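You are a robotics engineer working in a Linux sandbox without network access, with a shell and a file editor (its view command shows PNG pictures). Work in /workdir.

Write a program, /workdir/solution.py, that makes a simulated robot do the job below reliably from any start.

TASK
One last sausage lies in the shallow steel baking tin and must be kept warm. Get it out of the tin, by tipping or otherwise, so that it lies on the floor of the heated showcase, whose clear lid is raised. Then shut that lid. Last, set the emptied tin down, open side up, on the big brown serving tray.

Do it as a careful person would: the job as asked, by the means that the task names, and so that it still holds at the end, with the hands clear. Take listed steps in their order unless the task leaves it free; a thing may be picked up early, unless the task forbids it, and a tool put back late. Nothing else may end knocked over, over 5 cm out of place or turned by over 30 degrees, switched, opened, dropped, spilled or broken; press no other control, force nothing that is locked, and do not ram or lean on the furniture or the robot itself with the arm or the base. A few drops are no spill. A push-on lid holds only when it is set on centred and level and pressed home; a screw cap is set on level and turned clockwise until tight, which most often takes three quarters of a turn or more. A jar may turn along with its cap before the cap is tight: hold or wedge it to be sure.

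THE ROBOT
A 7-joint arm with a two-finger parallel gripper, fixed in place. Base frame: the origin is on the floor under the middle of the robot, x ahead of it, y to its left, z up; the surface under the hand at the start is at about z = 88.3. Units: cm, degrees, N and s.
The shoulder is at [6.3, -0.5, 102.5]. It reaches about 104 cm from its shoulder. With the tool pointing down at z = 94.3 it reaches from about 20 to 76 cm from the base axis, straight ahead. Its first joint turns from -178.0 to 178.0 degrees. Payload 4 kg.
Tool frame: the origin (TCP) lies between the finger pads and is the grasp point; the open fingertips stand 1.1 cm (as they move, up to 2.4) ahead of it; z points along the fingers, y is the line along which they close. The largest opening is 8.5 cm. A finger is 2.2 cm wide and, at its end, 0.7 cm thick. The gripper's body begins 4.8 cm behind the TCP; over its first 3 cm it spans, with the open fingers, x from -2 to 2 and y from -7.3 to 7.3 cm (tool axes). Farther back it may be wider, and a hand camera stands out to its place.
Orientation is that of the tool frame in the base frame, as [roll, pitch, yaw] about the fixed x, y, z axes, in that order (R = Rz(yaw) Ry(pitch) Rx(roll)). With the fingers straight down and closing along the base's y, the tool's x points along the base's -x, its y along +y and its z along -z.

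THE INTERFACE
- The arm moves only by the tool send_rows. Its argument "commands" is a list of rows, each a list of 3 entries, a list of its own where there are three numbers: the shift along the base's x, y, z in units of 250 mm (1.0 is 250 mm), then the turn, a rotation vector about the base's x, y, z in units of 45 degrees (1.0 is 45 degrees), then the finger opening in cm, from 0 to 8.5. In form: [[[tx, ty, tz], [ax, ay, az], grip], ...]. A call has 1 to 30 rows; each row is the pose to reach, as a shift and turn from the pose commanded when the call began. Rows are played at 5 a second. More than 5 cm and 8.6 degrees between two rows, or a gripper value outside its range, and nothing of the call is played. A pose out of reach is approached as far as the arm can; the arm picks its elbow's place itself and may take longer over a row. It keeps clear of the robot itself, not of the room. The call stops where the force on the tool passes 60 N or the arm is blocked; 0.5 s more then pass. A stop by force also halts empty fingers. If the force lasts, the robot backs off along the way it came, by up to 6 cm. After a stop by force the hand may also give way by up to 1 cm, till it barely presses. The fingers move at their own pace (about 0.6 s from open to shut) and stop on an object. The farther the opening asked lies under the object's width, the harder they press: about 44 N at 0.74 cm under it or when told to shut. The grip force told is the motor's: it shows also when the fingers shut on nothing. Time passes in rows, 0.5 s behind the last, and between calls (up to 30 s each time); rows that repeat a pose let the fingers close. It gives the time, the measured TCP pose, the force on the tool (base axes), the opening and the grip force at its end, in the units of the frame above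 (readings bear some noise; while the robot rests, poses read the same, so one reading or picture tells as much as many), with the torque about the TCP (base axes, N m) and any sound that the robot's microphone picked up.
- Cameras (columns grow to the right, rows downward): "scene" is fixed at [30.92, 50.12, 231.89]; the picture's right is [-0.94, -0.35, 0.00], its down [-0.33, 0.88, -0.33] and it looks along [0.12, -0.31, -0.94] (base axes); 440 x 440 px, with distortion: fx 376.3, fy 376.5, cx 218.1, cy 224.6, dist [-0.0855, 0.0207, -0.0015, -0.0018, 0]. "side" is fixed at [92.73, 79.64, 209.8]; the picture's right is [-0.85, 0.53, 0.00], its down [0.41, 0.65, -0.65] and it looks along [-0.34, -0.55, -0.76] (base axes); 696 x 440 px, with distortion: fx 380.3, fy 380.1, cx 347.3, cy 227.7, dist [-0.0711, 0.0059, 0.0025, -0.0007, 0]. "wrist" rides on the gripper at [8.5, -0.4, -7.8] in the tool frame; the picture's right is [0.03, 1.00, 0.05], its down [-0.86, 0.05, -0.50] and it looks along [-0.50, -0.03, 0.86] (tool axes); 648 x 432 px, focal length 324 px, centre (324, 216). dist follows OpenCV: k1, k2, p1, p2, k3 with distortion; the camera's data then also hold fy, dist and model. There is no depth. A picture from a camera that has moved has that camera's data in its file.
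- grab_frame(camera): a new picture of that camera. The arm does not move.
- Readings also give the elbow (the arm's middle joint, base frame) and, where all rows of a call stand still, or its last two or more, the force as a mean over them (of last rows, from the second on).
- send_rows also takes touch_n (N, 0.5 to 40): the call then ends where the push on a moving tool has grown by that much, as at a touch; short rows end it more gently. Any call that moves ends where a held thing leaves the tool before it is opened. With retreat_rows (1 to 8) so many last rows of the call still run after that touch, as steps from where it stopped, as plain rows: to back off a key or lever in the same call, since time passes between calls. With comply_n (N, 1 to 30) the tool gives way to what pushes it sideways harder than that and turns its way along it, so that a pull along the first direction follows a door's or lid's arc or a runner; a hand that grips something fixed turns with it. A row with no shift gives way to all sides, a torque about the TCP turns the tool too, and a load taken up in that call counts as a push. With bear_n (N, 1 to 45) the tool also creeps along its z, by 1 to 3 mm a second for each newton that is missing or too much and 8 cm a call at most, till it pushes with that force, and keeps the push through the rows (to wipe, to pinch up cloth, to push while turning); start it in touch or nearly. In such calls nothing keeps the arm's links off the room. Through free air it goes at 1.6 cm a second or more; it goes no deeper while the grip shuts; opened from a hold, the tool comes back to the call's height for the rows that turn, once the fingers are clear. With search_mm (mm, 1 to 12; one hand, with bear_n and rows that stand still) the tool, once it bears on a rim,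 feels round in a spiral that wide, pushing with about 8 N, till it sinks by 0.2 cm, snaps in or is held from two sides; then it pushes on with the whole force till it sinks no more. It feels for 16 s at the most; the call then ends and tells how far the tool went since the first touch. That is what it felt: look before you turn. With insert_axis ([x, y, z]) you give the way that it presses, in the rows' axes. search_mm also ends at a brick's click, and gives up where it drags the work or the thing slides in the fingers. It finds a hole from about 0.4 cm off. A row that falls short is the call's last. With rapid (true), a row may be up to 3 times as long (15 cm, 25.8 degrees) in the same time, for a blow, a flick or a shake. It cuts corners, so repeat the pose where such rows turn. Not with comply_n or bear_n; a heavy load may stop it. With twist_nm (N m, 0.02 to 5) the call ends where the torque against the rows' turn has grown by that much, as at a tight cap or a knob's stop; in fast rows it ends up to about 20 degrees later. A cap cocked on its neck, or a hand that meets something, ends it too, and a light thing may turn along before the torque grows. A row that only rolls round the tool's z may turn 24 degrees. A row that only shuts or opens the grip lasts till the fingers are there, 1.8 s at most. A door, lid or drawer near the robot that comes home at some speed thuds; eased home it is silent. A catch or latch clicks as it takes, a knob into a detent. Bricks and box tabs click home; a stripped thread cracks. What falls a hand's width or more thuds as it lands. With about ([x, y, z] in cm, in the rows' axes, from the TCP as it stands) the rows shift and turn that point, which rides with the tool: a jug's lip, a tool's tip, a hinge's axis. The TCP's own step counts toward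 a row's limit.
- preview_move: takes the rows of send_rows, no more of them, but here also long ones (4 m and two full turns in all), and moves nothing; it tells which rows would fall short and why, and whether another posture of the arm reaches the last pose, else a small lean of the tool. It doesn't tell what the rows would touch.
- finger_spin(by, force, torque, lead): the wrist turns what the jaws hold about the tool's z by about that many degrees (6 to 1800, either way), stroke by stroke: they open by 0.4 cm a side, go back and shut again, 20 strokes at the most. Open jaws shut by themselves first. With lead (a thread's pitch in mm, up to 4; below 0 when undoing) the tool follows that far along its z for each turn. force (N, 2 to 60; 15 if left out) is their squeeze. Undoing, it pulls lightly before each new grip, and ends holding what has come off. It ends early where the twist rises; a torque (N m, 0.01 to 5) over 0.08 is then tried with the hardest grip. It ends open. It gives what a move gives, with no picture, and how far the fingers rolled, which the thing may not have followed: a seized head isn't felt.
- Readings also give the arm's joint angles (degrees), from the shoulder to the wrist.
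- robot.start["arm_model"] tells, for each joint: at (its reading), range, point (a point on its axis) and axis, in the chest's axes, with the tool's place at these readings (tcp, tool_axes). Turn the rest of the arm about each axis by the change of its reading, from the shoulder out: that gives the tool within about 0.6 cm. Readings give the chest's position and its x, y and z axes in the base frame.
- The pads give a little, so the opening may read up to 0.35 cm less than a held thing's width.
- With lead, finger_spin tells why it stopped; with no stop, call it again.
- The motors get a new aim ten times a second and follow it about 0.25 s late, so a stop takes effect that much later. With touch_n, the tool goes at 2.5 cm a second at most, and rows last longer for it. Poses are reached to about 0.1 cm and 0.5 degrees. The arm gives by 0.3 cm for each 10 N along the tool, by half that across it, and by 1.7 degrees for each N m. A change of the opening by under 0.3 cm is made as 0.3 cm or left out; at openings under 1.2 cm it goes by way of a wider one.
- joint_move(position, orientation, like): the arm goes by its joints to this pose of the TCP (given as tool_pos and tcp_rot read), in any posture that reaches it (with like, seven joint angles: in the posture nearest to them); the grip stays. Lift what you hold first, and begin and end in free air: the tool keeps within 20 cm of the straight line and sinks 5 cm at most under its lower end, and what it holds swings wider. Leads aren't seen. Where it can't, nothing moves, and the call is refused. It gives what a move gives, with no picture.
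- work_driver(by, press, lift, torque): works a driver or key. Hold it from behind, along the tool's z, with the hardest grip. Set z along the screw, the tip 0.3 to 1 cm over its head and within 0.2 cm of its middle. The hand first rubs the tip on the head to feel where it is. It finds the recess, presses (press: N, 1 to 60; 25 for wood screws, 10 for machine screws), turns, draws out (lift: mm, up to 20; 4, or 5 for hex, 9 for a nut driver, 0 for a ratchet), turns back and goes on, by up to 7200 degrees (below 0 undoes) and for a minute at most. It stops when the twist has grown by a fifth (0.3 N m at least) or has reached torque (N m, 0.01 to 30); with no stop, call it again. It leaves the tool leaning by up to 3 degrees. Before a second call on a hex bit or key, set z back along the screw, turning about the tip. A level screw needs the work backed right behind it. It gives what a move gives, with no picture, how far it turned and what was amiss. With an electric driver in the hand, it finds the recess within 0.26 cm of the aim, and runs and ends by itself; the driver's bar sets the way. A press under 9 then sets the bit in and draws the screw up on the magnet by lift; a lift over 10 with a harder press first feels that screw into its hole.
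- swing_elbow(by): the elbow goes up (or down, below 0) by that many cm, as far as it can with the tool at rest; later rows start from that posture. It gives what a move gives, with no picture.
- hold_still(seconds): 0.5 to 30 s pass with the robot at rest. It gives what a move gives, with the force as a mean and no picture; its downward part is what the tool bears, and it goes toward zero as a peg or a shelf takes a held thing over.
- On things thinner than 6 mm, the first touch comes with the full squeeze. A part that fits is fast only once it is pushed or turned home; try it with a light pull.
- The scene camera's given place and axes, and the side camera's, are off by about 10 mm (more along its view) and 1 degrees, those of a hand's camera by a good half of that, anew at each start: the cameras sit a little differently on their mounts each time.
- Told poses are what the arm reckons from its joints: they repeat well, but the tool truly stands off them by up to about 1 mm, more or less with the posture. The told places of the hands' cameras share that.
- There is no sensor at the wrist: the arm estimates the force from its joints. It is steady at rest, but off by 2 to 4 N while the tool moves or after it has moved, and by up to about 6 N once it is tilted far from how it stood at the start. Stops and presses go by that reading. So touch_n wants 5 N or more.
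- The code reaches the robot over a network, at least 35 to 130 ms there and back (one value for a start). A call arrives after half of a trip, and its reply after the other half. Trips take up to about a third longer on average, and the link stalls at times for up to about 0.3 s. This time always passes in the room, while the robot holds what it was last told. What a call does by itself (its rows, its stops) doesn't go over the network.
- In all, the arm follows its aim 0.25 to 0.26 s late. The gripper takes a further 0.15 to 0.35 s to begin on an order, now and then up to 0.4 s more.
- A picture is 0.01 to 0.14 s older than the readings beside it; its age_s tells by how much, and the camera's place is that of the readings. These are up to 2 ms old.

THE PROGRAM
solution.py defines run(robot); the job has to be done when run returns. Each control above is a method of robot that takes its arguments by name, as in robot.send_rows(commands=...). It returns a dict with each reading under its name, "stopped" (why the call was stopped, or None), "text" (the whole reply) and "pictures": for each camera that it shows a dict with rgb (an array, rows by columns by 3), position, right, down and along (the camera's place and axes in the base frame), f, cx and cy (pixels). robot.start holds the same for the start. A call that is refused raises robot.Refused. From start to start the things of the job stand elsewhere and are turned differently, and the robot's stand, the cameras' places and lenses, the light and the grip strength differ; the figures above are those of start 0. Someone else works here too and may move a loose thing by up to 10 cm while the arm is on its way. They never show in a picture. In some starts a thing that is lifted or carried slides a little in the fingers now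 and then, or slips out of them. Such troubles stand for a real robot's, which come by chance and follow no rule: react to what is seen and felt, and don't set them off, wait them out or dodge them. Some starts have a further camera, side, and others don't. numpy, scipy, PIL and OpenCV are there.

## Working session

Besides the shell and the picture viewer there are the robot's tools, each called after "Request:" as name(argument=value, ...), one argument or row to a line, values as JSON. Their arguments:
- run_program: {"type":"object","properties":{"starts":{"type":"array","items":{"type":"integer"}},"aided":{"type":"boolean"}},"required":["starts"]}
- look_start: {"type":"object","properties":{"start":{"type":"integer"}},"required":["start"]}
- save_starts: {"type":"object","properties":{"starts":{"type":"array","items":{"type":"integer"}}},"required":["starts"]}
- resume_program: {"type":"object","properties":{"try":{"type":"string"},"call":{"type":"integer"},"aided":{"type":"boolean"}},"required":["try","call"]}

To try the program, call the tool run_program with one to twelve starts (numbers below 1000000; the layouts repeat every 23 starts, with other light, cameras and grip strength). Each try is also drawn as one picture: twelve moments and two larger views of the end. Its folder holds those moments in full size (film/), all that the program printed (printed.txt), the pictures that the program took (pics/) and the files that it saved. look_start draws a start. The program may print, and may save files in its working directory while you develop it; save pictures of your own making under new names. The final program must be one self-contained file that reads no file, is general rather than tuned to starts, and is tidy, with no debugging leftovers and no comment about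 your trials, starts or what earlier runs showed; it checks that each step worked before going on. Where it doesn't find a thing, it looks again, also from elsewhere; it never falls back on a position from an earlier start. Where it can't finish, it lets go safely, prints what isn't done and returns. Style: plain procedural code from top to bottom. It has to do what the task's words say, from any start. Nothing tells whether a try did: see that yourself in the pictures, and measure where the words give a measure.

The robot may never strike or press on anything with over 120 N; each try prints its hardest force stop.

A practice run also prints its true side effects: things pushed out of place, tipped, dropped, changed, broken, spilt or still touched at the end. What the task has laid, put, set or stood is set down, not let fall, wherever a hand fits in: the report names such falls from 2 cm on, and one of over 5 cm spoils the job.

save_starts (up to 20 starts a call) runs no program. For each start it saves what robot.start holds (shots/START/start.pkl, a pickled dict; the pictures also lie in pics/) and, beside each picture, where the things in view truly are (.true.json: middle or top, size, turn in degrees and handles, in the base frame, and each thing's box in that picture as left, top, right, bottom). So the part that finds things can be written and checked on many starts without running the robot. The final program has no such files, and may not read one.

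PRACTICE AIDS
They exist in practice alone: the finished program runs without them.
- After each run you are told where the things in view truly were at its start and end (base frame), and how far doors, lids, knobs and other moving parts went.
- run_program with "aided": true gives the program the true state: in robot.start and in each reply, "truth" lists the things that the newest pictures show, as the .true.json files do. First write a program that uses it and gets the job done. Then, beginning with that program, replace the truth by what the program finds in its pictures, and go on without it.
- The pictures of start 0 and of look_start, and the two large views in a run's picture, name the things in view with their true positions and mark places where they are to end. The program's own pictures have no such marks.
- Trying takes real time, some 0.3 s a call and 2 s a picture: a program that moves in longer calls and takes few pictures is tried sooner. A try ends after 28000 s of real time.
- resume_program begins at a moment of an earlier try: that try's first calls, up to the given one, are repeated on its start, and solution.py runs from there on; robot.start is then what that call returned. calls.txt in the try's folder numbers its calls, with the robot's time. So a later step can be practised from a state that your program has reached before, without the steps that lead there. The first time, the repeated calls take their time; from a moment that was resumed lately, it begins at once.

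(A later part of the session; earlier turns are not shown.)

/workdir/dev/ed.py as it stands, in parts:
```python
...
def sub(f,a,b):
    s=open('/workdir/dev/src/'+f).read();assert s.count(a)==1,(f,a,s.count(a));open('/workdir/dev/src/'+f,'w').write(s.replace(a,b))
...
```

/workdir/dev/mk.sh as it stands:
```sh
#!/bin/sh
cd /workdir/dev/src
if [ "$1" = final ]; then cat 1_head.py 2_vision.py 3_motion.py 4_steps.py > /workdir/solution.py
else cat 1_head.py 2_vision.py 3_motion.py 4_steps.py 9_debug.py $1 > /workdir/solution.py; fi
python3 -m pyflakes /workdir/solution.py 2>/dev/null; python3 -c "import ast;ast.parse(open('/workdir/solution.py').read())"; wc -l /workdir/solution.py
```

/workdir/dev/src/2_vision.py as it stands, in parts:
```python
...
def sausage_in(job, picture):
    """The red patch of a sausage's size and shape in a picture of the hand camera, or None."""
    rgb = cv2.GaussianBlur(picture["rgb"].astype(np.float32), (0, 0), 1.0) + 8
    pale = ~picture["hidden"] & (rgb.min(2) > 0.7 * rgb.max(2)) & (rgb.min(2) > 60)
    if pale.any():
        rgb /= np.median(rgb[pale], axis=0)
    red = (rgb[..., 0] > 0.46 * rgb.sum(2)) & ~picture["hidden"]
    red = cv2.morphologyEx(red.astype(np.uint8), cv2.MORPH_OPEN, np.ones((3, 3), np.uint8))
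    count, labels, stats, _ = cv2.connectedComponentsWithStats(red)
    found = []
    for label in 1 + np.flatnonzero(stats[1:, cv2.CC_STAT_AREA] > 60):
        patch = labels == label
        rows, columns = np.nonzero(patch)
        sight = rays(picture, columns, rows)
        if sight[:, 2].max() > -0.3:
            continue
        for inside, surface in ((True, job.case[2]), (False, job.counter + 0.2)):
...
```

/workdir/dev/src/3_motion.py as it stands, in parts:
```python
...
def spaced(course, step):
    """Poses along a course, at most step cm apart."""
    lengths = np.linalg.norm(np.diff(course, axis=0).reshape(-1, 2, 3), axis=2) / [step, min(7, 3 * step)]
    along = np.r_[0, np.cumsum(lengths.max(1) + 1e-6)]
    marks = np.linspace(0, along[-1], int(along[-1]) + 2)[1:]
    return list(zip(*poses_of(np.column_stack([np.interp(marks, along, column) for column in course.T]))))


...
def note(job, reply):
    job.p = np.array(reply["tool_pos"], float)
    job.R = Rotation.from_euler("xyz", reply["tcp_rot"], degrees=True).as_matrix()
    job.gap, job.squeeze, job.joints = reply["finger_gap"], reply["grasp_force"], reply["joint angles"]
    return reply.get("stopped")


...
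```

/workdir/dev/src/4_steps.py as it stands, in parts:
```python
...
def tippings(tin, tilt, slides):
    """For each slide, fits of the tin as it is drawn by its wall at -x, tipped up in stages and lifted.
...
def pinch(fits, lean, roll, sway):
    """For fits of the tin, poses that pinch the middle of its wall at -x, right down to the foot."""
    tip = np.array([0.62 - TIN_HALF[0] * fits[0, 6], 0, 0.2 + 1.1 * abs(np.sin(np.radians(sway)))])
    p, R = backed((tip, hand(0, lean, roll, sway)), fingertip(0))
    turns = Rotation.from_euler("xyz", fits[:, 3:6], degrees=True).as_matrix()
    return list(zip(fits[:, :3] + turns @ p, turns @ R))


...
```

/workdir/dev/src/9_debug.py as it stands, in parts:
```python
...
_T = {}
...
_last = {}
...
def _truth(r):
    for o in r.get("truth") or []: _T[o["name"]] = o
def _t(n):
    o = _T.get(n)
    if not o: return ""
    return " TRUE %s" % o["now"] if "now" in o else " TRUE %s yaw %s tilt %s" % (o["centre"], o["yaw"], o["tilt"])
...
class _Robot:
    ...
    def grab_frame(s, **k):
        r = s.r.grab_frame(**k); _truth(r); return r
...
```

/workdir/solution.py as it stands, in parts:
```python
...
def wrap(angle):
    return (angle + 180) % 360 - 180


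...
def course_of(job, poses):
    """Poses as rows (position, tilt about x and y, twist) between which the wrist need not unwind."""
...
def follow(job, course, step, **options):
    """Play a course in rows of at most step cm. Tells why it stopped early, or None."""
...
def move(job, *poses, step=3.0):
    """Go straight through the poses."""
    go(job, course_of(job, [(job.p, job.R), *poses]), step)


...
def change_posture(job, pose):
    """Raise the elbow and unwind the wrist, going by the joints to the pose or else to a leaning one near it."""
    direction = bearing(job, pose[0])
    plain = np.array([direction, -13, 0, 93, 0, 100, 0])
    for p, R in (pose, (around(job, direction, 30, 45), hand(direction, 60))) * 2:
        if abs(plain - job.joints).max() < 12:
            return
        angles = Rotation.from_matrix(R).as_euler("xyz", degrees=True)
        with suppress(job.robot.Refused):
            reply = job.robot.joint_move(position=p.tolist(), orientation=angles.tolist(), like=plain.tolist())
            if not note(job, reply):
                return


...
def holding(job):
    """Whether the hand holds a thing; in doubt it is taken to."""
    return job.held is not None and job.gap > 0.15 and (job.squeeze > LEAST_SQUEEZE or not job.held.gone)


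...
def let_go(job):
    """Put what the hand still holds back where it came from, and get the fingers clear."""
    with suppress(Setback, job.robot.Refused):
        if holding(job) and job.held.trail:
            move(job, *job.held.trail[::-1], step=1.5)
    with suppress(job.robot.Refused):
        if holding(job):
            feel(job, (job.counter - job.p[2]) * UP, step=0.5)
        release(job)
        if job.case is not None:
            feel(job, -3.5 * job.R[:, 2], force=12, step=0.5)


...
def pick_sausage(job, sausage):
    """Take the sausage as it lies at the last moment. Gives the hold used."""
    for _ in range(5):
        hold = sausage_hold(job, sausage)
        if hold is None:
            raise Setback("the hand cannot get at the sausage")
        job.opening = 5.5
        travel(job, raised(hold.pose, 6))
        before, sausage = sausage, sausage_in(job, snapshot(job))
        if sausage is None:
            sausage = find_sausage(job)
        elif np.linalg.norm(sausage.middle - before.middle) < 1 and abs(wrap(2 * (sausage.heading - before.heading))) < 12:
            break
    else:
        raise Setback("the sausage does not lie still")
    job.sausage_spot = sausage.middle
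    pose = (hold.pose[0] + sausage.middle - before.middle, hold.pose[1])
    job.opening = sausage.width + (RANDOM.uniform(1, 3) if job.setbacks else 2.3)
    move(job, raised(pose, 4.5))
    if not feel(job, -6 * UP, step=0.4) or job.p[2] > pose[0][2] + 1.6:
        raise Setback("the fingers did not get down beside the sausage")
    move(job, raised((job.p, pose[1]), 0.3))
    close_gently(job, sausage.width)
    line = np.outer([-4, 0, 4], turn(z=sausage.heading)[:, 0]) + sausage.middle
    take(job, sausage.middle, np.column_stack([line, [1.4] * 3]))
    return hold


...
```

View /workdir/runs/047_start122/film.png

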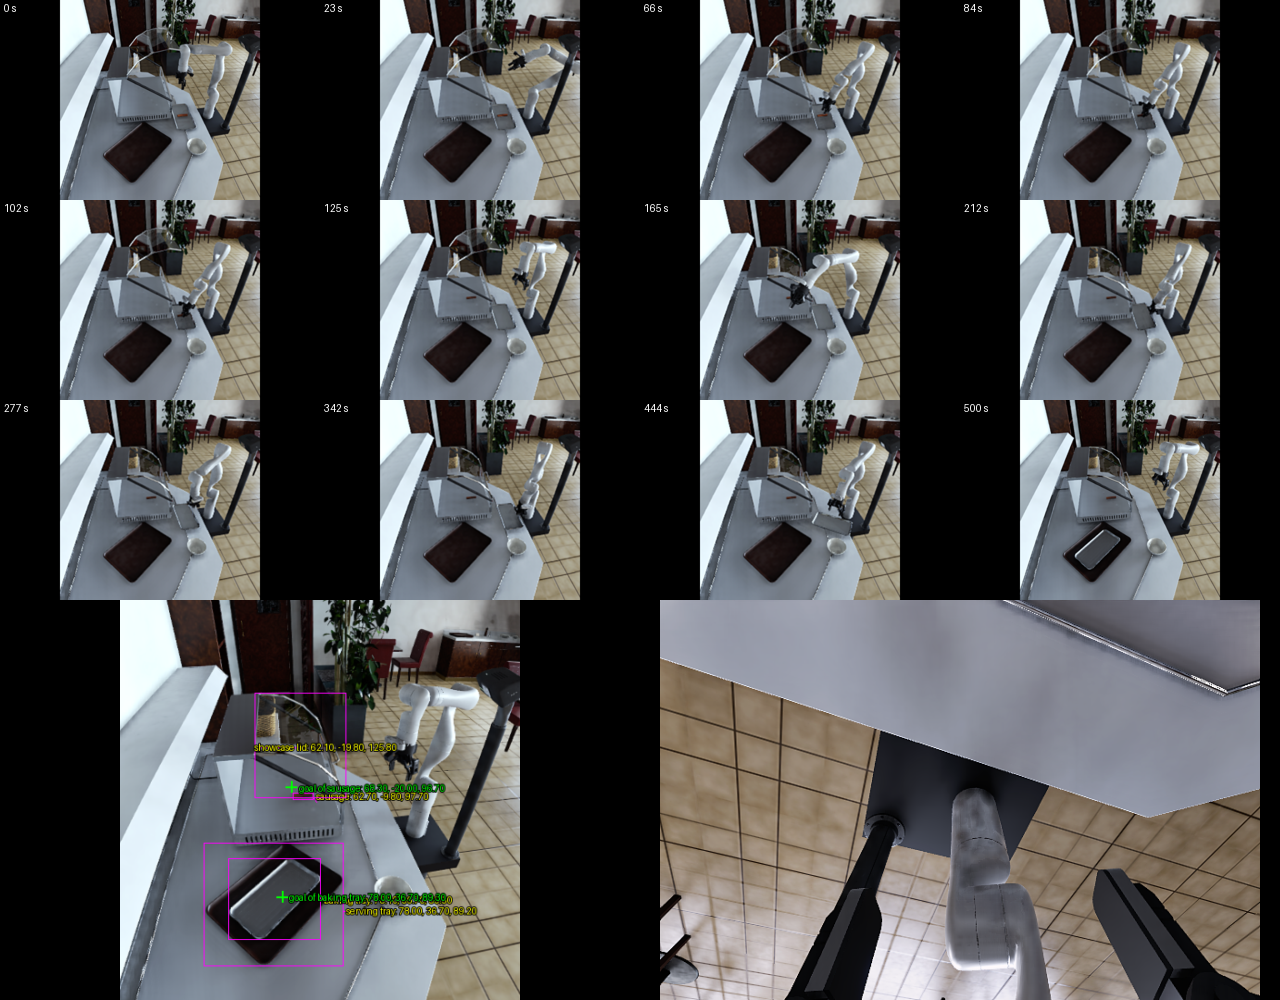

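```bash
cd /workdir/dev; cp -r src src_bak4; cat ed.py; python3 - <<'E'
from ed import *
sub(S,'''            move(job, *job.held.trail[::-1], step=1.5)
''','''            follow(job, course_of(job, [(job.p, job.R), *job.held.trail[::-1]]), 0.5, touch_n=20)
''')
sub(S,'''    with suppress(Setback, job.robot.Refused):
        if holding(job) and job.held.trail:''','''    with suppress(job.robot.Refused):
        if holding(job) and job.held.trail:''')
sub(S,'''        elif np.linalg.norm(sausage.middle - before.middle) < 1 and abs(wrap(2 * (sausage.heading - before.heading))) < 12:
            break
''','''        elif (np.linalg.norm(sausage.middle - before.middle) < 1
              and abs(wrap(2 * (sausage.heading - before.heading))) < 12):
            break
''')
E
./mk.sh final; awk 'length>116{print FILENAME": "FNR": "length}' ../solution.py; python3 -m pyflakes ../solution.py; grep -n -i "debug\|trial\|start\b\|open(" ../solution.py
```

```text
import re
def sub(f,a,b):
    s=open('/workdir/dev/src/'+f).read();assert s.count(a)==1,(f,a,s.count(a));open('/workdir/dev/src/'+f,'w').write(s.replace(a,b))
def subdef(f,name,b):
    s=open('/workdir/dev/src/'+f).read();m=re.search(r'^def %s\(.*?(?=^def |^# ---|\Z)'%name,s,re.S|re.M);open('/workdir/dev/src/'+f,'w').write(s[:m.start()]+(b.strip('\n')+'\n\n\n' if b else '')+s[m.end():])
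H,V,M,S,D='1_head.py','2_vision.py','3_motion.py','4_steps.py','9_debug.py'
1337 /workdir/solution.py
310:        for start in range(0, len(fits), 1000):
311:            part = slice(start, start + 1000)
663:    for start in range(0, len(poses), 30):
664:        part = poses[start:start + 30]
788:        fixed = [name for name in job.robot.start["pictures"] if name != "wrist"]
792:        pictures = [picture for name, picture in job.robot.start["pictures"].items() if name != "wrist"]
1193:        tcp = start[:3] + shift + turned.apply(ends[0, :3] - start[:3])
1194:        fits = start + np.column_stack([shift, np.outer(yaw, [0, 0, 1, 0])])
1197:    start, axes = leg.up.fits[-1], turn(z=job.case[5])
1199:    span = np.array([*((leg.down.fits[-1] - start)[:3] @ axes)[:2], ends[1, 5] - ends[0, 5]])
1205:    sag = turn(*TIN_SAG * pose_of(start)[1][:, 1])
1206:    balls = np.vstack([hand_balls(0.5), in_tool((p, sag.T @ R), tin_balls(start))])
1325:    arm, chest = robot.start["arm_model"], np.array(robot.start["chest position"])
1330:    note(job, robot.start)
python3.13: No module named pyflakes
```

```bash
cd /workdir/dev; cat src/x7.py; grep -n -E " 3(3[3-9]|4[0-6])" ../runs/047_start122/calls.txt | cut -c1-200; cat > unused.py <<'E'
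import ast,collections,builtins
src=open('/workdir/solution.py').read();t=ast.parse(src)
loads=collections.Counter(n.id for n in ast.walk(t) if isinstance(n,ast.Name) and isinstance(n.ctx,ast.Load))
top=set()
for n in t.body:
    if isinstance(n,(ast.FunctionDef,ast.ClassDef)): top.add(n.name)
    elif isinstance(n,(ast.Import,ast.ImportFrom)): top|={a.asname or a.name for a in n.names}
    elif isinstance(n,ast.Assign): top|={m.id for x in n.targets for m in ast.walk(x) if isinstance(m,ast.Name)}
print('unused top',[n for n in top if not loads[n]])
for f in t.body:
    if isinstance(f,ast.FunctionDef):
        st={n.id for n in ast.walk(f) if isinstance(n,ast.Name) and isinstance(n.ctx,ast.Store)}|{a.arg for a in ast.walk(f) if isinstance(a,ast.arg)}|{g.name for g in ast.walk(f) if isinstance(g,(ast.FunctionDef,ast.ExceptHandler)) and g is not f and g.name}
        ld={n.id for n in ast.walk(f) if isinstance(n,ast.Name) and isinstance(n.ctx,ast.Load)}
        if st-ld-{'_'}: print(f.name,'unused',st-ld-{'_'})
        if ld-st-top-set(dir(builtins)): print(f.name,'UNDEFINED',ld-st-top-set(dir(builtins)))
        if st&top: print(f.name,'shadows',st&top)
E
python3 unused.py
```

```text
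def mkjob(robot):
    job = SimpleNamespace(robot=robot, opening=0, mount=np.zeros(6), counter=88.3, setbacks=0, held=None,
        shoulder=np.array([6., 0, 102.5]), case=None, lid=0, tray=None, bowl=None)
    note(job, robot.start); return job
def tell(job, s):
    f = _last["wrist_force"]
    r = job.robot.grab_frame(camera="wrist"); _truth(r)
    print(s, "t%.1f" % _last["clock"], job.p, "gap %.2f %.0fN" % (job.gap, job.squeeze), f, _t("baking tray"), _T["baking tray"]["foot_top_z"])
def run(robot):
    job = mkjob(robot); tell(job, "start")
    t = _T["baking tray"]; c = np.array(t["centre"]); inward = turn(z=t["yaw"] + 90)[:, 0]
    inward *= np.sign(inward @ (c - job.p)); pivot = c + 7.55 * t["size"][0] / 30.7 * inward - 0.6 * UP; axis = np.cross(UP, inward)
    p0, R0 = job.p, job.R; lean = 10 if job.gap > .5 else 0
    def at(a, d, h=1.5, yaw=0):
        R = turn(z=yaw) @ turn(*a * axis)
        return pivot + R @ (p0 - pivot) + h * UP - inward * d, turn(z=yaw) @ turn(*max(0, a - lean) * axis) @ R0
    def do(*poses, step=1.5):
        s = follow(job, course_of(job, [(job.p, job.R), *poses]), step)
        return "ok" if not s else "STOP %s %s" % (s[11:30], job.p)
    def own(s):
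        tell(job, s); print("     in tool", (_T["baking tray"]["centre"] - job.p) @ job.R)
    for a in ((0, 0, 0.4), (0, 0, 0.8), (0, 0, 1.3), (0, 1.2), (0, 2.5), (6, 2.5), (12, 2.5), (24, 2.5), (37, 2.5, 2.5), (37, 2.5, 7)):
        own("%s %s" % (a, do(at(*a))))
        if job.gap < .1: return
    for k in range(1):
        own(do(at(37, 2.5, 7, -25), at(37, 2.5, 7, 25), at(37, 2.5, 7), step=2))
        if job.gap < .1: return
135:135 334.7 s send_rows
136:136 336.2 s send_rows
137:137 337.8 s send_rows
138:138 339.2 s send_rows
139:139 341.0 s send_rows
140:140 342.1 s send_rows
141:141 344.3 s send_rows
142:142 346.5 s send_rows
unused top ['run']
sausage_in unused {'count'}
```

```bash
cd /workdir/dev; python3 - <<'E'
from ed import *
sub(V,"count, labels, stats, _ = cv2","_, labels, stats, _ = cv2")
E
cat > src/x8.py <<'E'
def run(robot):
    job = SimpleNamespace(robot=robot, opening=0, mount=np.zeros(6), counter=88.3, setbacks=0, held=None,
        shoulder=np.array([6., 0, 102.5]), case=None, lid=0, tray=None, bowl=None)
    note(job, robot.start)
    def tell(s):
        f = _last["wrist_force"]
        r = job.robot.grab_frame(camera="wrist"); _truth(r)
        print(s, job.p, "gap %.2f %.0fN" % (job.gap, job.squeeze), f, _t("baking tray"), _T["baking tray"]["foot_top_z"])
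    tell("start")
    tin = np.array([34.68, 9.9, 88.27, 0, 0, 0.88, 1.04])
    fits = tippings(tin, 36.87, np.array([[2.5, -0.5, 4, 0]]))[0][0]
    poses = pinch(fits[2:], 20, -90, -10)
    rows = spaced(course_of(job, [(job.p, job.R), *poses]), 1.2)
    for pose in rows[:9]:
        s = follow(job, course_of(job, [(job.p, job.R), pose]), 1.3)
        tell("%s %s" % (pose[0], (s or "")[:50]))
E
./mk.sh x8.py
```

```text
1418 /workdir/solution.py
```

Request:
resume_program(
  try="047_start122",
  call=137,
  aided=true,
)

```text
start 122: the program ran to its end; ended at 345 s after 19 calls; force stops 0; side effects: baking tray tipped; baking tray is still touched; picture: runs/048_start122/film.png
truly, at the start (base frame, cm): sausage middle [37.5, 9.7, 89.6], turned -92.0 degrees; heated showcase floor top [68.3, -20.0, 96.7], turned -92.0 degrees; showcase lid middle [64.1, -19.8, 144.0], turned to 58.0 degrees (shut 0.0, open 72.0); baking tray middle [37.5, 9.9, 88.9], turned -92.0 degrees; serving tray middle [77.7, 37.0, 89.2], turned 41.0 degrees; showcase heat dial middle [45.6, -41.3, 93.2], turned to 0.0 degrees (shut 0.0, open 180.0)
truly, at the end (base frame, cm): sausage middle [62.7, -9.8, 97.7], turned -90.0 degrees; heated showcase floor top [68.3, -20.0, 96.7], turned -92.0 degrees; showcase lid middle [62.1, -19.8, 125.8], turned to -0.0 degrees (shut 0.0, open 72.0); baking tray middle [33.2, 13.5, 93.8], turned -89.0 degrees; serving tray middle [77.7, 37.0, 89.2], turned 41.0 degrees; cereal bowl middle [37.6, 44.9, 90.8], turned -80.0 degrees
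truly, parts that move: showcase lid turns from 0 (shut) to 72 (open) degrees: 58 at the start, -0 to 58 on the way, -0 at the end; showcase heat dial turns from 0 (shut) to 180 (open) degrees: 0 at the start, 0 to 0 on the way, 0 at the end
start [23.99 10.12 92.31] gap 0.48 41N [2.7, -1.5, -0.3]  TRUE [32.5, 10.2, 89.5] yaw -88.0 tilt 4 [88.1, 90.9]
[24.11 10.56 93.38]  [24.14 10.56 93.38] gap 0.45 41N [0.2, -0.5, -1.2]  TRUE [32.5, 10.5, 90.0] yaw -89.0 tilt 8 [88.1, 92.0]
[24.23 11.01 94.45]  [24.14 11.05 94.41] gap 0.40 41N [0.7, 0.4, -1.8]  TRUE [32.4, 11.0, 90.5] yaw -89.0 tilt 12 [88.0, 93.1]
[24.35 11.45 95.51]  [24.38 11.43 95.44] gap 0.40 41N [1.7, 0.5, -4.0]  TRUE [32.4, 11.2, 91.2] yaw -89.0 tilt 16 [88.0, 94.3]
[24.74 11.84 96.43]  [24.77 11.86 96.56] gap 0.40 41N [0.9, 1.4, -4.9]  TRUE [32.6, 11.5, 91.9] yaw -90.0 tilt 19 [88.5, 95.4]
[25.15 12.23 97.33]  [25.1  12.19 97.28] gap 0.40 41N [0.7, 2.0, -5.8]  TRUE [32.6, 11.9, 92.2] yaw -90.0 tilt 22 [88.2, 96.2]
[25.57 12.62 98.23]  [25.58 12.61 98.22] gap 0.40 41N [1.0, 1.4, -6.9]  TRUE [32.8, 12.3, 92.6] yaw -89.0 tilt 26 [88.1, 97.2]
[26.05 13.01 99.09]  [26.06 13.09 99.07] gap 0.40 41N [1.0, 1.7, -6.0]  TRUE [32.9, 12.8, 93.1] yaw -90.0 tilt 30 [88.2, 98.0]
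[26.65 13.4  99.87]  [26.66 13.37 99.9 ] gap 0.40 40N [2.0, 1.7, -5.2]  TRUE [33.1, 13.1, 93.5] yaw -89.0 tilt 33 [88.1, 98.9]
[ 27.25  13.79 100.65]  [ 27.22  13.87 100.66] gap 0.40 41N [1.9, 1.7, -5.2]  TRUE [33.2, 13.5, 93.8] yaw -89.0 tilt 37 [88.0, 99.6]
```

```bash
cd /workdir/dev; python3 - <<'E'
from ed import *
sub(S,"*job.held.trail[::-1]]), 0.5, touch_n=20)","*job.held.trail[::-1]]), 1, touch_n=20)")
E
./mk.sh final; python3 unused.py
```

```text
1337 /workdir/solution.py
unused top ['run']
```

Request:
run_program(
  starts=[142,143,144,145,146,147,148,149,150,151,152,153],
)

```text
start 142: the program ran to its end; ended at 260 s after 105 calls; force stops 0; side effects: none; picture: runs/049_start142/film.png
truly, at the start (base frame, cm): sausage middle [32.0, 17.5, 88.7], turned -85.0 degrees; heated showcase floor top [71.6, -13.0, 95.9], turned -85.0 degrees; showcase lid middle [66.5, -13.4, 141.8], turned to 52.7 degrees (shut 0.0, open 72.0); baking tray middle [31.9, 17.6, 88.1], turned -85.0 degrees; serving tray middle [65.5, 56.4, 88.4], turned 121.0 degrees
truly, at the end (base frame, cm): sausage middle [65.7, -13.4, 96.9], turned -84.0 degrees; heated showcase floor top [71.6, -13.0, 95.9], turned -85.0 degrees; showcase lid middle [65.4, -13.5, 125.1], turned to -0.0 degrees (shut 0.0, open 72.0); baking tray middle [66.1, 56.7, 88.5], turned 111.0 degrees; serving tray middle [65.5, 56.4, 88.4], turned 121.0 degrees; cereal bowl middle [26.9, 43.6, 90.0], turned -91.0 degrees
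truly, parts that move: showcase lid turns from 0 (shut) to 72 (open) degrees: 52.7 at the start, -0 to 52.7 on the way, -0 at the end
The job is done.

start 143: the program ran to its end; ended at 412 s after 158 calls; force stops 0; side effects: none; picture: runs/049_start143/film.png
truly, at the start (base frame, cm): sausage middle [38.1, -7.2, 89.4], turned -88.0 degrees; heated showcase floor top [69.7, -35.1, 96.5], turned -88.0 degrees; showcase lid middle [66.1, -35.2, 144.8], turned to 61.3 degrees (shut 0.0, open 72.0); baking tray middle [38.1, -7.0, 88.7], turned -88.0 degrees; serving tray middle [85.6, 28.5, 89.0], turned -25.0 degrees; cereal bowl middle [30.9, 22.8, 90.6], turned -51.0 degrees; breakfast plate middle [34.9, 6.5, 77.5], turned -101.0 degrees; breakfast plate middle [34.9, 6.5, 76.6], turned -22.0 degrees; breakfast plate middle [34.9, 6.4, 75.7], turned -161.0 degrees; breakfast plate middle [34.9, 6.5, 74.8], turned -15.0 degrees; breakfast plate middle [34.9, 6.4, 73.9], turned -39.0 degrees
truly, at the end (base frame, cm): sausage middle [65.4, -25.2, 97.5], turned -85.0 degrees; heated showcase floor top [69.7, -35.1, 96.5], turned -88.0 degrees; showcase lid middle [63.5, -35.3, 125.7], turned to -0.0 degrees (shut 0.0, open 72.0); baking tray middle [86.4, 29.0, 89.1], turned -14.0 degrees; serving tray middle [85.7, 28.6, 89.0], turned -25.0 degrees; cereal bowl middle [30.9, 22.8, 90.6], turned -51.0 degrees; breakfast plate middle [34.9, 6.5, 77.5], turned -101.0 degrees; breakfast plate middle [34.9, 6.5, 76.6], turned -22.0 degrees; breakfast plate middle [34.9, 6.4, 75.7], turned -161.0 degrees; breakfast plate middle [34.9, 6.5, 74.8], turned -15.0 degrees
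truly, parts that move: showcase lid turns from 0 (shut) to 72 (open) degrees: 61.3 at the start, -0 to 61.3 on the way, -0 at the end; showcase heat dial turns from 0 (shut) to 180 (open) degrees: 0 at the start, 0 to 0 on the way, 0 at the end
put_tin_on_tray: stopped in row 29: the held thing left the tool; the commanded pose is now the measured one
The job is done.

start 144: the program ran to its end; ended at 225 s after 97 calls; force stops 0; side effects: none; picture: runs/049_start144/film.png
truly, at the start (base frame, cm): sausage middle [32.9, -5.6, 90.3], turned -91.0 degrees; heated showcase floor top [69.6, -38.6, 97.5], turned -90.0 degrees; showcase lid middle [67.7, -38.6, 147.6], turned to 68.7 degrees (shut 0.0, open 72.0); baking tray middle [32.9, -5.4, 89.6], turned -90.0 degrees; serving tray middle [77.9, 34.8, 90.0], turned 82.0 degrees; cereal bowl middle [29.8, 29.7, 91.6], turned -51.0 degrees
truly, at the end (base frame, cm): sausage middle [63.6, -28.5, 98.5], turned -90.0 degrees; heated showcase floor top [69.6, -38.6, 97.5], turned -90.0 degrees; showcase lid middle [63.4, -38.6, 126.7], turned to 0.1 degrees (shut 0.0, open 72.0); baking tray middle [78.5, 34.8, 90.1], turned -98.0 degrees; serving tray middle [77.9, 34.8, 90.0], turned 82.0 degrees; cereal bowl middle [29.8, 29.7, 91.6], turned -51.0 degrees
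truly, parts that move: showcase lid turns from 0 (shut) to 72 (open) degrees: 68.7 at the start, 0.1 to 68.7 on the way, 0.1 at the end
The job is done.

start 145: the program ran to its end; ended at 319 s after 133 calls; force stops 0; side effects: none; picture: runs/049_start145/film.png
truly, at the start (base frame, cm): sausage middle [37.5, 9.7, 89.6], turned -92.0 degrees; heated showcase floor top [68.3, -20.0, 96.7], turned -92.0 degrees; showcase lid middle [64.1, -19.8, 144.0], turned to 58.0 degrees (shut 0.0, open 72.0); baking tray middle [37.5, 9.9, 88.9], turned -92.0 degrees; serving tray middle [77.7, 37.0, 89.2], turned 41.0 degrees; showcase heat dial middle [45.6, -41.3, 93.2], turned to 0.0 degrees (shut 0.0, open 180.0)
truly, at the end (base frame, cm): sausage middle [62.7, -9.7, 97.7], turned -90.0 degrees; heated showcase floor top [68.3, -20.0, 96.7], turned -92.0 degrees; showcase lid middle [62.1, -19.8, 125.8], turned to -0.0 degrees (shut 0.0, open 72.0); baking tray middle [77.1, 36.2, 89.3], turned -139.0 degrees; serving tray middle [77.9, 36.8, 89.2], turned 42.0 degrees
truly, parts that move: showcase lid turns from 0 (shut) to 72 (open) degrees: 58 at the start, -0 to 58 on the way, -0 at the end; showcase heat dial turns from 0 (shut) to 180 (open) degrees: 0 at the start, 0 to 0 on the way, 0 at the end
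The job is done.

start 146: the program ran to its end; ended at 492 s after 206 calls; force stops 0; side effects: none; picture: runs/049_start146/film.png
truly, at the start (base frame, cm): sausage middle [31.3, 12.9, 89.5], turned -85.0 degrees; heated showcase floor top [71.1, -16.1, 96.7], turned -85.0 degrees; showcase lid middle [65.9, -16.6, 142.5], turned to 52.3 degrees (shut 0.0, open 72.0); baking tray middle [31.3, 13.1, 88.8], turned -85.0 degrees; serving tray middle [72.0, 58.7, 89.2], turned 162.0 degrees
truly, at the end (base frame, cm): sausage middle [64.6, -11.6, 97.7], turned -84.0 degrees; heated showcase floor top [71.1, -16.1, 96.7], turned -85.0 degrees; showcase lid middle [64.9, -16.6, 125.8], turned to -0.0 degrees (shut 0.0, open 72.0); baking tray middle [71.0, 58.3, 89.3], turned -8.0 degrees; serving tray middle [72.0, 58.5, 89.2], turned 162.0 degrees
truly, parts that move: showcase lid turns from 0 (shut) to 72 (open) degrees: 52.3 at the start, -0 to 52.3 on the way, -0 at the end
put_tin_on_tray: stopped in row 14: the held thing left the tool; the commanded pose is now the measured one
put_tin_on_tray: stopped in row 12: the held thing left the tool; the commanded pose is now the measured one
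put_tin_on_tray: the fingers missed the tin's wall
put_tin_on_tray: the fingers missed the tin's wall
The job is done.

start 147: the program ran to its end; ended at 244 s after 112 calls; force stops 0; side effects: none; picture: runs/049_start147/film.png
truly, at the start (base frame, cm): sausage middle [31.3, 21.9, 90.3], turned -89.0 degrees; heated showcase floor top [69.1, -22.2, 97.4], turned -89.0 degrees; showcase lid middle [64.4, -22.2, 144.2], turned to 56.0 degrees (shut 0.0, open 72.0); baking tray middle [31.3, 22.1, 89.5], turned -89.0 degrees; serving tray middle [74.7, 49.2, 89.9], turned -62.0 degrees
truly, at the end (base frame, cm): sausage middle [62.7, -12.2, 98.5], turned -88.0 degrees; heated showcase floor top [69.1, -22.2, 97.4], turned -89.0 degrees; showcase lid middle [62.9, -22.3, 126.6], turned to -0.0 degrees (shut 0.0, open 72.0); baking tray middle [75.1, 49.6, 90.0], turned 108.0 degrees; serving tray middle [74.7, 49.2, 89.9], turned -62.0 degrees
truly, parts that move: showcase lid turns from 0 (shut) to 72 (open) degrees: 56 at the start, -0 to 56 on the way, -0 at the end; showcase heat dial turns from 0 (shut) to 180 (open) degrees: 0 at the start, 0 to 0 on the way, 0 at the end
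The job is done.

start 148: the program ran to its end; ended at 243 s after 107 calls; force stops 0; side effects: none; picture: runs/049_start148/film.png
truly, at the start (base frame, cm): sausage middle [34.0, 16.1, 88.9], turned -89.0 degrees; heated showcase floor top [71.4, -16.2, 96.1], turned -89.0 degrees; showcase lid middle [69.0, -16.2, 145.7], turned to 66.8 degrees (shut 0.0, open 72.0); baking tray middle [34.0, 16.2, 88.2], turned -89.0 degrees; serving tray middle [68.5, 53.0, 88.6], turned 103.0 degrees
truly, at the end (base frame, cm): sausage middle [65.4, -6.2, 97.1], turned -88.0 degrees; heated showcase floor top [71.4, -16.2, 96.1], turned -89.0 degrees; showcase lid middle [65.2, -16.3, 125.3], turned to -0.0 degrees (shut 0.0, open 72.0); baking tray middle [68.3, 52.1, 88.7], turned 103.0 degrees; serving tray middle [68.5, 53.0, 88.6], turned 103.0 degrees
truly, parts that move: showcase lid turns from 0 (shut) to 72 (open) degrees: 66.8 at the start, -0 to 66.8 on the way, -0 at the end; showcase heat dial turns from 0 (shut) to 180 (open) degrees: 0 at the start, 0 to 0 on the way, 0 at the end
The job is done.

start 149: the program ran to its end; ended at 262 s after 108 calls; force stops 0; side effects: none; picture: runs/049_start149/film.png
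truly, at the start (base frame, cm): sausage middle [39.7, 25.3, 89.6], turned -95.0 degrees; heated showcase floor top [72.3, -22.7, 96.8], turned -95.0 degrees; showcase lid middle [68.7, -22.4, 145.0], turned to 61.3 degrees (shut 0.0, open 72.0); baking tray middle [39.7, 25.4, 89.0], turned -95.0 degrees; serving tray middle [82.4, 37.5, 89.3], turned 89.0 degrees; breakfast plate middle [40.7, -3.3, 74.1], turned 123.0 degrees
truly, at the end (base frame, cm): sausage middle [67.3, -12.2, 97.8], turned -95.0 degrees; showcase lid middle [66.1, -22.1, 126.0], turned to -0.0 degrees (shut 0.0, open 72.0); baking tray middle [81.1, 36.4, 89.5], turned 90.0 degrees; serving tray middle [82.5, 37.5, 89.3], turned 89.0 degrees
truly, parts that move: showcase lid turns from 0 (shut) to 72 (open) degrees: 61.3 at the start, -0 to 61.3 on the way, -0 at the end; showcase heat dial turns from 0 (shut) to 180 (open) degrees: 0 at the start, 0 to 0 on the way, 0 at the end
The job is done.

start 150: the program ran to its end; ended at 348 s after 133 calls; force stops 0; side effects: none; picture: runs/049_start150/film.png
truly, at the start (base frame, cm): sausage middle [42.0, -1.9, 89.0], turned -97.0 degrees; heated showcase floor top [75.9, -30.2, 96.2], turned -97.0 degrees; showcase lid middle [71.7, -29.7, 143.6], turned to 58.0 degrees (shut 0.0, open 72.0); baking tray middle [42.0, -1.7, 88.4], turned -97.0 degrees; serving tray middle [84.2, 23.5, 88.7], turned -100.0 degrees; breakfast plate middle [42.0, -17.5, 76.3], turned -138.0 degrees; breakfast plate middle [42.0, -17.5, 75.4], turned 57.0 degrees; breakfast plate middle [42.0, -17.4, 74.5], turned -49.0 degrees; breakfast plate middle [42.0, -17.5, 73.6], turned 125.0 degrees; showcase heat dial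 middle [51.4, -49.5, 92.7], turned to 0.0 degrees (shut 0.0, open 180.0)
truly, at the end (base frame, cm): sausage middle [71.1, -19.6, 97.2], turned -96.0 degrees; heated showcase floor top [75.9, -30.2, 96.2], turned -97.0 degrees; showcase lid middle [69.8, -29.5, 125.4], turned to -0.0 degrees (shut 0.0, open 72.0); baking tray middle [83.7, 23.1, 88.9], turned -110.0 degrees; serving tray middle [84.3, 23.4, 88.7], turned -100.0 degrees; cereal bowl middle [41.1, 29.3, 90.3], turned -95.0 degrees
truly, parts that move: showcase lid turns from 0 (shut) to 72 (open) degrees: 58 at the start, -0 to 58 on the way, -0 at the end; showcase heat dial turns from 0 (shut) to 180 (open) degrees: 0 at the start, 0 to 0 on the way, 0 at the end
put_tin_on_tray: the fingers missed the tin's wall
The job is done.

start 151: the program ran to its end; ended at 312 s after 130 calls; force stops 0; side effects: none; picture: runs/049_start151/film.png
truly, at the start (base frame, cm): sausage middle [33.2, 20.9, 90.0], turned -89.0 degrees; heated showcase floor top [71.0, -25.4, 97.0], turned -89.0 degrees; showcase lid middle [66.7, -25.5, 144.4], turned to 58.0 degrees (shut 0.0, open 72.0); baking tray middle [33.2, 21.1, 89.2], turned -89.0 degrees; serving tray middle [76.0, 34.5, 89.6], turned 59.0 degrees
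truly, at the end (base frame, cm): sausage middle [64.8, -15.4, 98.1], turned -88.0 degrees; heated showcase floor top [71.0, -25.4, 97.0], turned -89.0 degrees; showcase lid middle [64.8, -25.5, 126.2], turned to -0.0 degrees (shut 0.0, open 72.0); baking tray middle [75.3, 33.6, 89.7], turned 59.0 degrees; serving tray middle [76.0, 34.5, 89.6], turned 59.0 degrees
truly, parts that move: showcase lid turns from 0 (shut) to 72 (open) degrees: 58 at the start, -0 to 58 on the way, -0 at the end; showcase heat dial turns from 0 (shut) to 180 (open) degrees: 0 at the start, 0 to 0 on the way, 0 at the end
put_tin_on_tray: the fingers missed the tin's wall
The job is done.

start 152: the program ran to its end; ended at 326 s after 136 calls; force stops 0; side effects: none; picture: runs/049_start152/film.png
truly, at the start (base frame, cm): sausage middle [42.1, 15.6, 89.0], turned -50.0 degrees; heated showcase floor top [85.6, 21.3, 96.2], turned -50.0 degrees; showcase lid middle [84.1, 20.1, 146.3], turned to 68.9 degrees (shut 0.0, open 72.0); baking tray middle [42.0, 15.8, 88.3], turned -50.0 degrees; serving tray middle [51.3, 76.6, 88.6], turned -11.0 degrees; showcase heat dial middle [82.7, -9.7, 92.7], turned to 0.0 degrees (shut 0.0, open 180.0)
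truly, at the end (base frame, cm): sausage middle [71.3, 29.0, 97.2], turned -49.0 degrees; heated showcase floor top [85.6, 21.3, 96.2], turned -50.0 degrees; showcase lid middle [80.8, 17.4, 125.4], turned to -0.0 degrees (shut 0.0, open 72.0); baking tray middle [51.4, 77.3, 88.8], turned -1.0 degrees; serving tray middle [51.3, 76.6, 88.6], turned -11.0 degrees; cereal bowl middle [19.6, 40.9, 90.3], turned -34.0 degrees
truly, parts that move: showcase lid turns from 0 (shut) to 72 (open) degrees: 68.9 at the start, -0 to 68.9 on the way, -0 at the end; showcase heat dial turns from 0 (shut) to 180 (open) degrees: 0 at the start, 0 to 0 on the way, 0 at the end
The job is done.

start 153: the program ran to its end; ended at 443 s after 182 calls; force stops 0; side effects: none; picture: runs/049_start153/film.png
truly, at the start (base frame, cm): sausage middle [42.0, 6.7, 89.9], turned -88.0 degrees; heated showcase floor top [75.9, -21.1, 97.0], turned -88.0 degrees; showcase lid middle [72.3, -21.2, 145.2], turned to 61.1 degrees (shut 0.0, open 72.0); baking tray middle [42.0, 7.0, 89.1], turned -88.0 degrees; serving tray middle [80.8, 43.8, 89.4], turned -174.0 degrees
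truly, at the end (base frame, cm): sausage middle [69.6, -11.3, 98.1], turned -88.0 degrees; heated showcase floor top [75.9, -21.1, 97.0], turned -88.0 degrees; showcase lid middle [69.6, -21.3, 126.4], turned to 0.7 degrees (shut 0.0, open 72.0); baking tray middle [80.0, 43.7, 89.6], turned 8.0 degrees; serving tray middle [80.8, 44.0, 89.4], turned -174.0 degrees
truly, parts that move: showcase lid turns from 0 (shut) to 72 (open) degrees: 61.1 at the start, 0.7 to 61.1 on the way, 0.7 at the end; showcase heat dial turns from 0 (shut) to 180 (open) degrees: 0 at the start, 0 to 0 on the way, 0 at the end
put_tin_on_tray: the fingers missed the tin's wall
put_tin_on_tray: the fingers missed the tin's wall
The job is done.
```

```bash
cd /workdir; cp solution.py dev/final_049.py; grep -c "missed the tin" runs/04[4-7]*/printed.txt | grep -v ":0"; cd dev; ./mk.sh
```

```text
runs/045_start111/printed.txt:4
1402 /workdir/solution.py
```

Request:
run_program(
  starts=[146,150,151,153],
  aided=true,
)

```text
start 146: the program ran to its end; ended at 498 s after 182 calls; force stops 0; side effects: none; picture: runs/050_start146/film.png
truly, at the start (base frame, cm): sausage middle [31.3, 12.9, 89.5], turned -85.0 degrees; heated showcase floor top [71.1, -16.1, 96.7], turned -85.0 degrees; showcase lid middle [65.9, -16.6, 142.5], turned to 52.3 degrees (shut 0.0, open 72.0); baking tray middle [31.3, 13.1, 88.8], turned -85.0 degrees; serving tray middle [72.0, 58.7, 89.2], turned 162.0 degrees
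truly, at the end (base frame, cm): sausage middle [63.9, -6.7, 97.7], turned -84.0 degrees; heated showcase floor top [71.1, -16.1, 96.7], turned -85.0 degrees; showcase lid middle [64.9, -16.6, 125.8], turned to -0.0 degrees (shut 0.0, open 72.0); baking tray middle [71.3, 58.6, 89.3], turned 162.0 degrees; serving tray middle [72.0, 58.8, 89.2], turned 162.0 degrees
truly, parts that move: showcase lid turns from 0 (shut) to 72 (open) degrees: 52.3 at the start, -0 to 52.3 on the way, -0 at the end; showcase heat dial turns from 0 (shut) to 180 (open) degrees: 0 at the start, 0 to 0 on the way, 0 at the end
put_tin_on_tray: stopped in row 8: the held thing left the tool; the commanded pose is now the measured one
put_tin_on_tray: stopped in row 11: the held thing left the tool; the commanded pose is now the measured one
put_tin_on_tray: stopped in row 8: the held thing left the tool; the commanded pose is now the measured one
The job is done.

start 150: the program ran to its end; ended at 248 s after 111 calls; force stops 0; side effects: none; picture: runs/050_start150/film.png
truly, at the start (base frame, cm): sausage middle [42.0, -1.9, 89.0], turned -97.0 degrees; heated showcase floor top [75.9, -30.2, 96.2], turned -97.0 degrees; showcase lid middle [71.7, -29.7, 143.6], turned to 58.0 degrees (shut 0.0, open 72.0); baking tray middle [42.0, -1.7, 88.4], turned -97.0 degrees; serving tray middle [84.2, 23.5, 88.7], turned -100.0 degrees; breakfast plate middle [42.0, -17.5, 76.3], turned -138.0 degrees; breakfast plate middle [42.0, -17.5, 75.4], turned 57.0 degrees; breakfast plate middle [42.0, -17.4, 74.5], turned -49.0 degrees; breakfast plate middle [42.0, -17.5, 73.6], turned 125.0 degrees; showcase heat dial middle [51.4, -49.5, 92.7], turned to 0.0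 degrees (shut 0.0, open 180.0)
truly, at the end (base frame, cm): sausage middle [71.0, -19.7, 97.2], turned -96.0 degrees; heated showcase floor top [75.9, -30.2, 96.2], turned -97.0 degrees; showcase lid middle [69.8, -29.5, 125.4], turned to -0.0 degrees (shut 0.0, open 72.0); baking tray middle [84.7, 23.3, 88.9], turned -109.0 degrees; serving tray middle [84.3, 23.4, 88.7], turned -100.0 degrees; cereal bowl middle [41.1, 29.3, 90.3], turned -95.0 degrees
truly, parts that move: showcase lid turns from 0 (shut) to 72 (open) degrees: 58 at the start, -0 to 58 on the way, -0 at the end; showcase heat dial turns from 0 (shut) to 180 (open) degrees: 0 at the start, 0 to 0 on the way, 0 at the end
The job is done.

start 151: the program ran to its end; ended at 227 s after 102 calls; force stops 0; side effects: none; picture: runs/050_start151/film.png
truly, at the start (base frame, cm): sausage middle [33.2, 20.9, 90.0], turned -89.0 degrees; heated showcase floor top [71.0, -25.4, 97.0], turned -89.0 degrees; showcase lid middle [66.7, -25.5, 144.4], turned to 58.0 degrees (shut 0.0, open 72.0); baking tray middle [33.2, 21.1, 89.2], turned -89.0 degrees; serving tray middle [76.0, 34.5, 89.6], turned 59.0 degrees
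truly, at the end (base frame, cm): sausage middle [64.8, -15.4, 98.1], turned -88.0 degrees; heated showcase floor top [71.0, -25.4, 97.0], turned -89.0 degrees; showcase lid middle [64.7, -25.5, 126.2], turned to 0.2 degrees (shut 0.0, open 72.0); baking tray middle [76.8, 34.3, 89.7], turned 60.0 degrees; serving tray middle [76.0, 34.5, 89.6], turned 59.0 degrees
truly, parts that move: showcase lid turns from 0 (shut) to 72 (open) degrees: 58 at the start, 0.2 to 58 on the way, 0.2 at the end; showcase heat dial turns from 0 (shut) to 180 (open) degrees: 0 at the start, 0 to 0 on the way, 0 at the end
The job is done.

start 153: the program ran to its end; ended at 243 s after 109 calls; force stops 0; side effects: none; picture: runs/050_start153/film.png
truly, at the start (base frame, cm): sausage middle [42.0, 6.7, 89.9], turned -88.0 degrees; heated showcase floor top [75.9, -21.1, 97.0], turned -88.0 degrees; showcase lid middle [72.3, -21.2, 145.2], turned to 61.1 degrees (shut 0.0, open 72.0); baking tray middle [42.0, 7.0, 89.1], turned -88.0 degrees; serving tray middle [80.8, 43.8, 89.4], turned -174.0 degrees
truly, at the end (base frame, cm): sausage middle [69.5, -11.3, 98.1], turned -88.0 degrees; heated showcase floor top [75.9, -21.1, 97.0], turned -88.0 degrees; showcase lid middle [69.6, -21.3, 126.3], turned to 0.7 degrees (shut 0.0, open 72.0); baking tray middle [81.0, 44.5, 89.6], turned 15.0 degrees; serving tray middle [80.8, 43.8, 89.4], turned -174.0 degrees
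truly, parts that move: showcase lid turns from 0 (shut) to 72 (open) degrees: 61.1 at the start, 0.7 to 61.1 on the way, 0.7 at the end; showcase heat dial turns from 0 (shut) to 180 (open) degrees: 0 at the start, 0 to 0 on the way, 0 at the end
The job is done.
```

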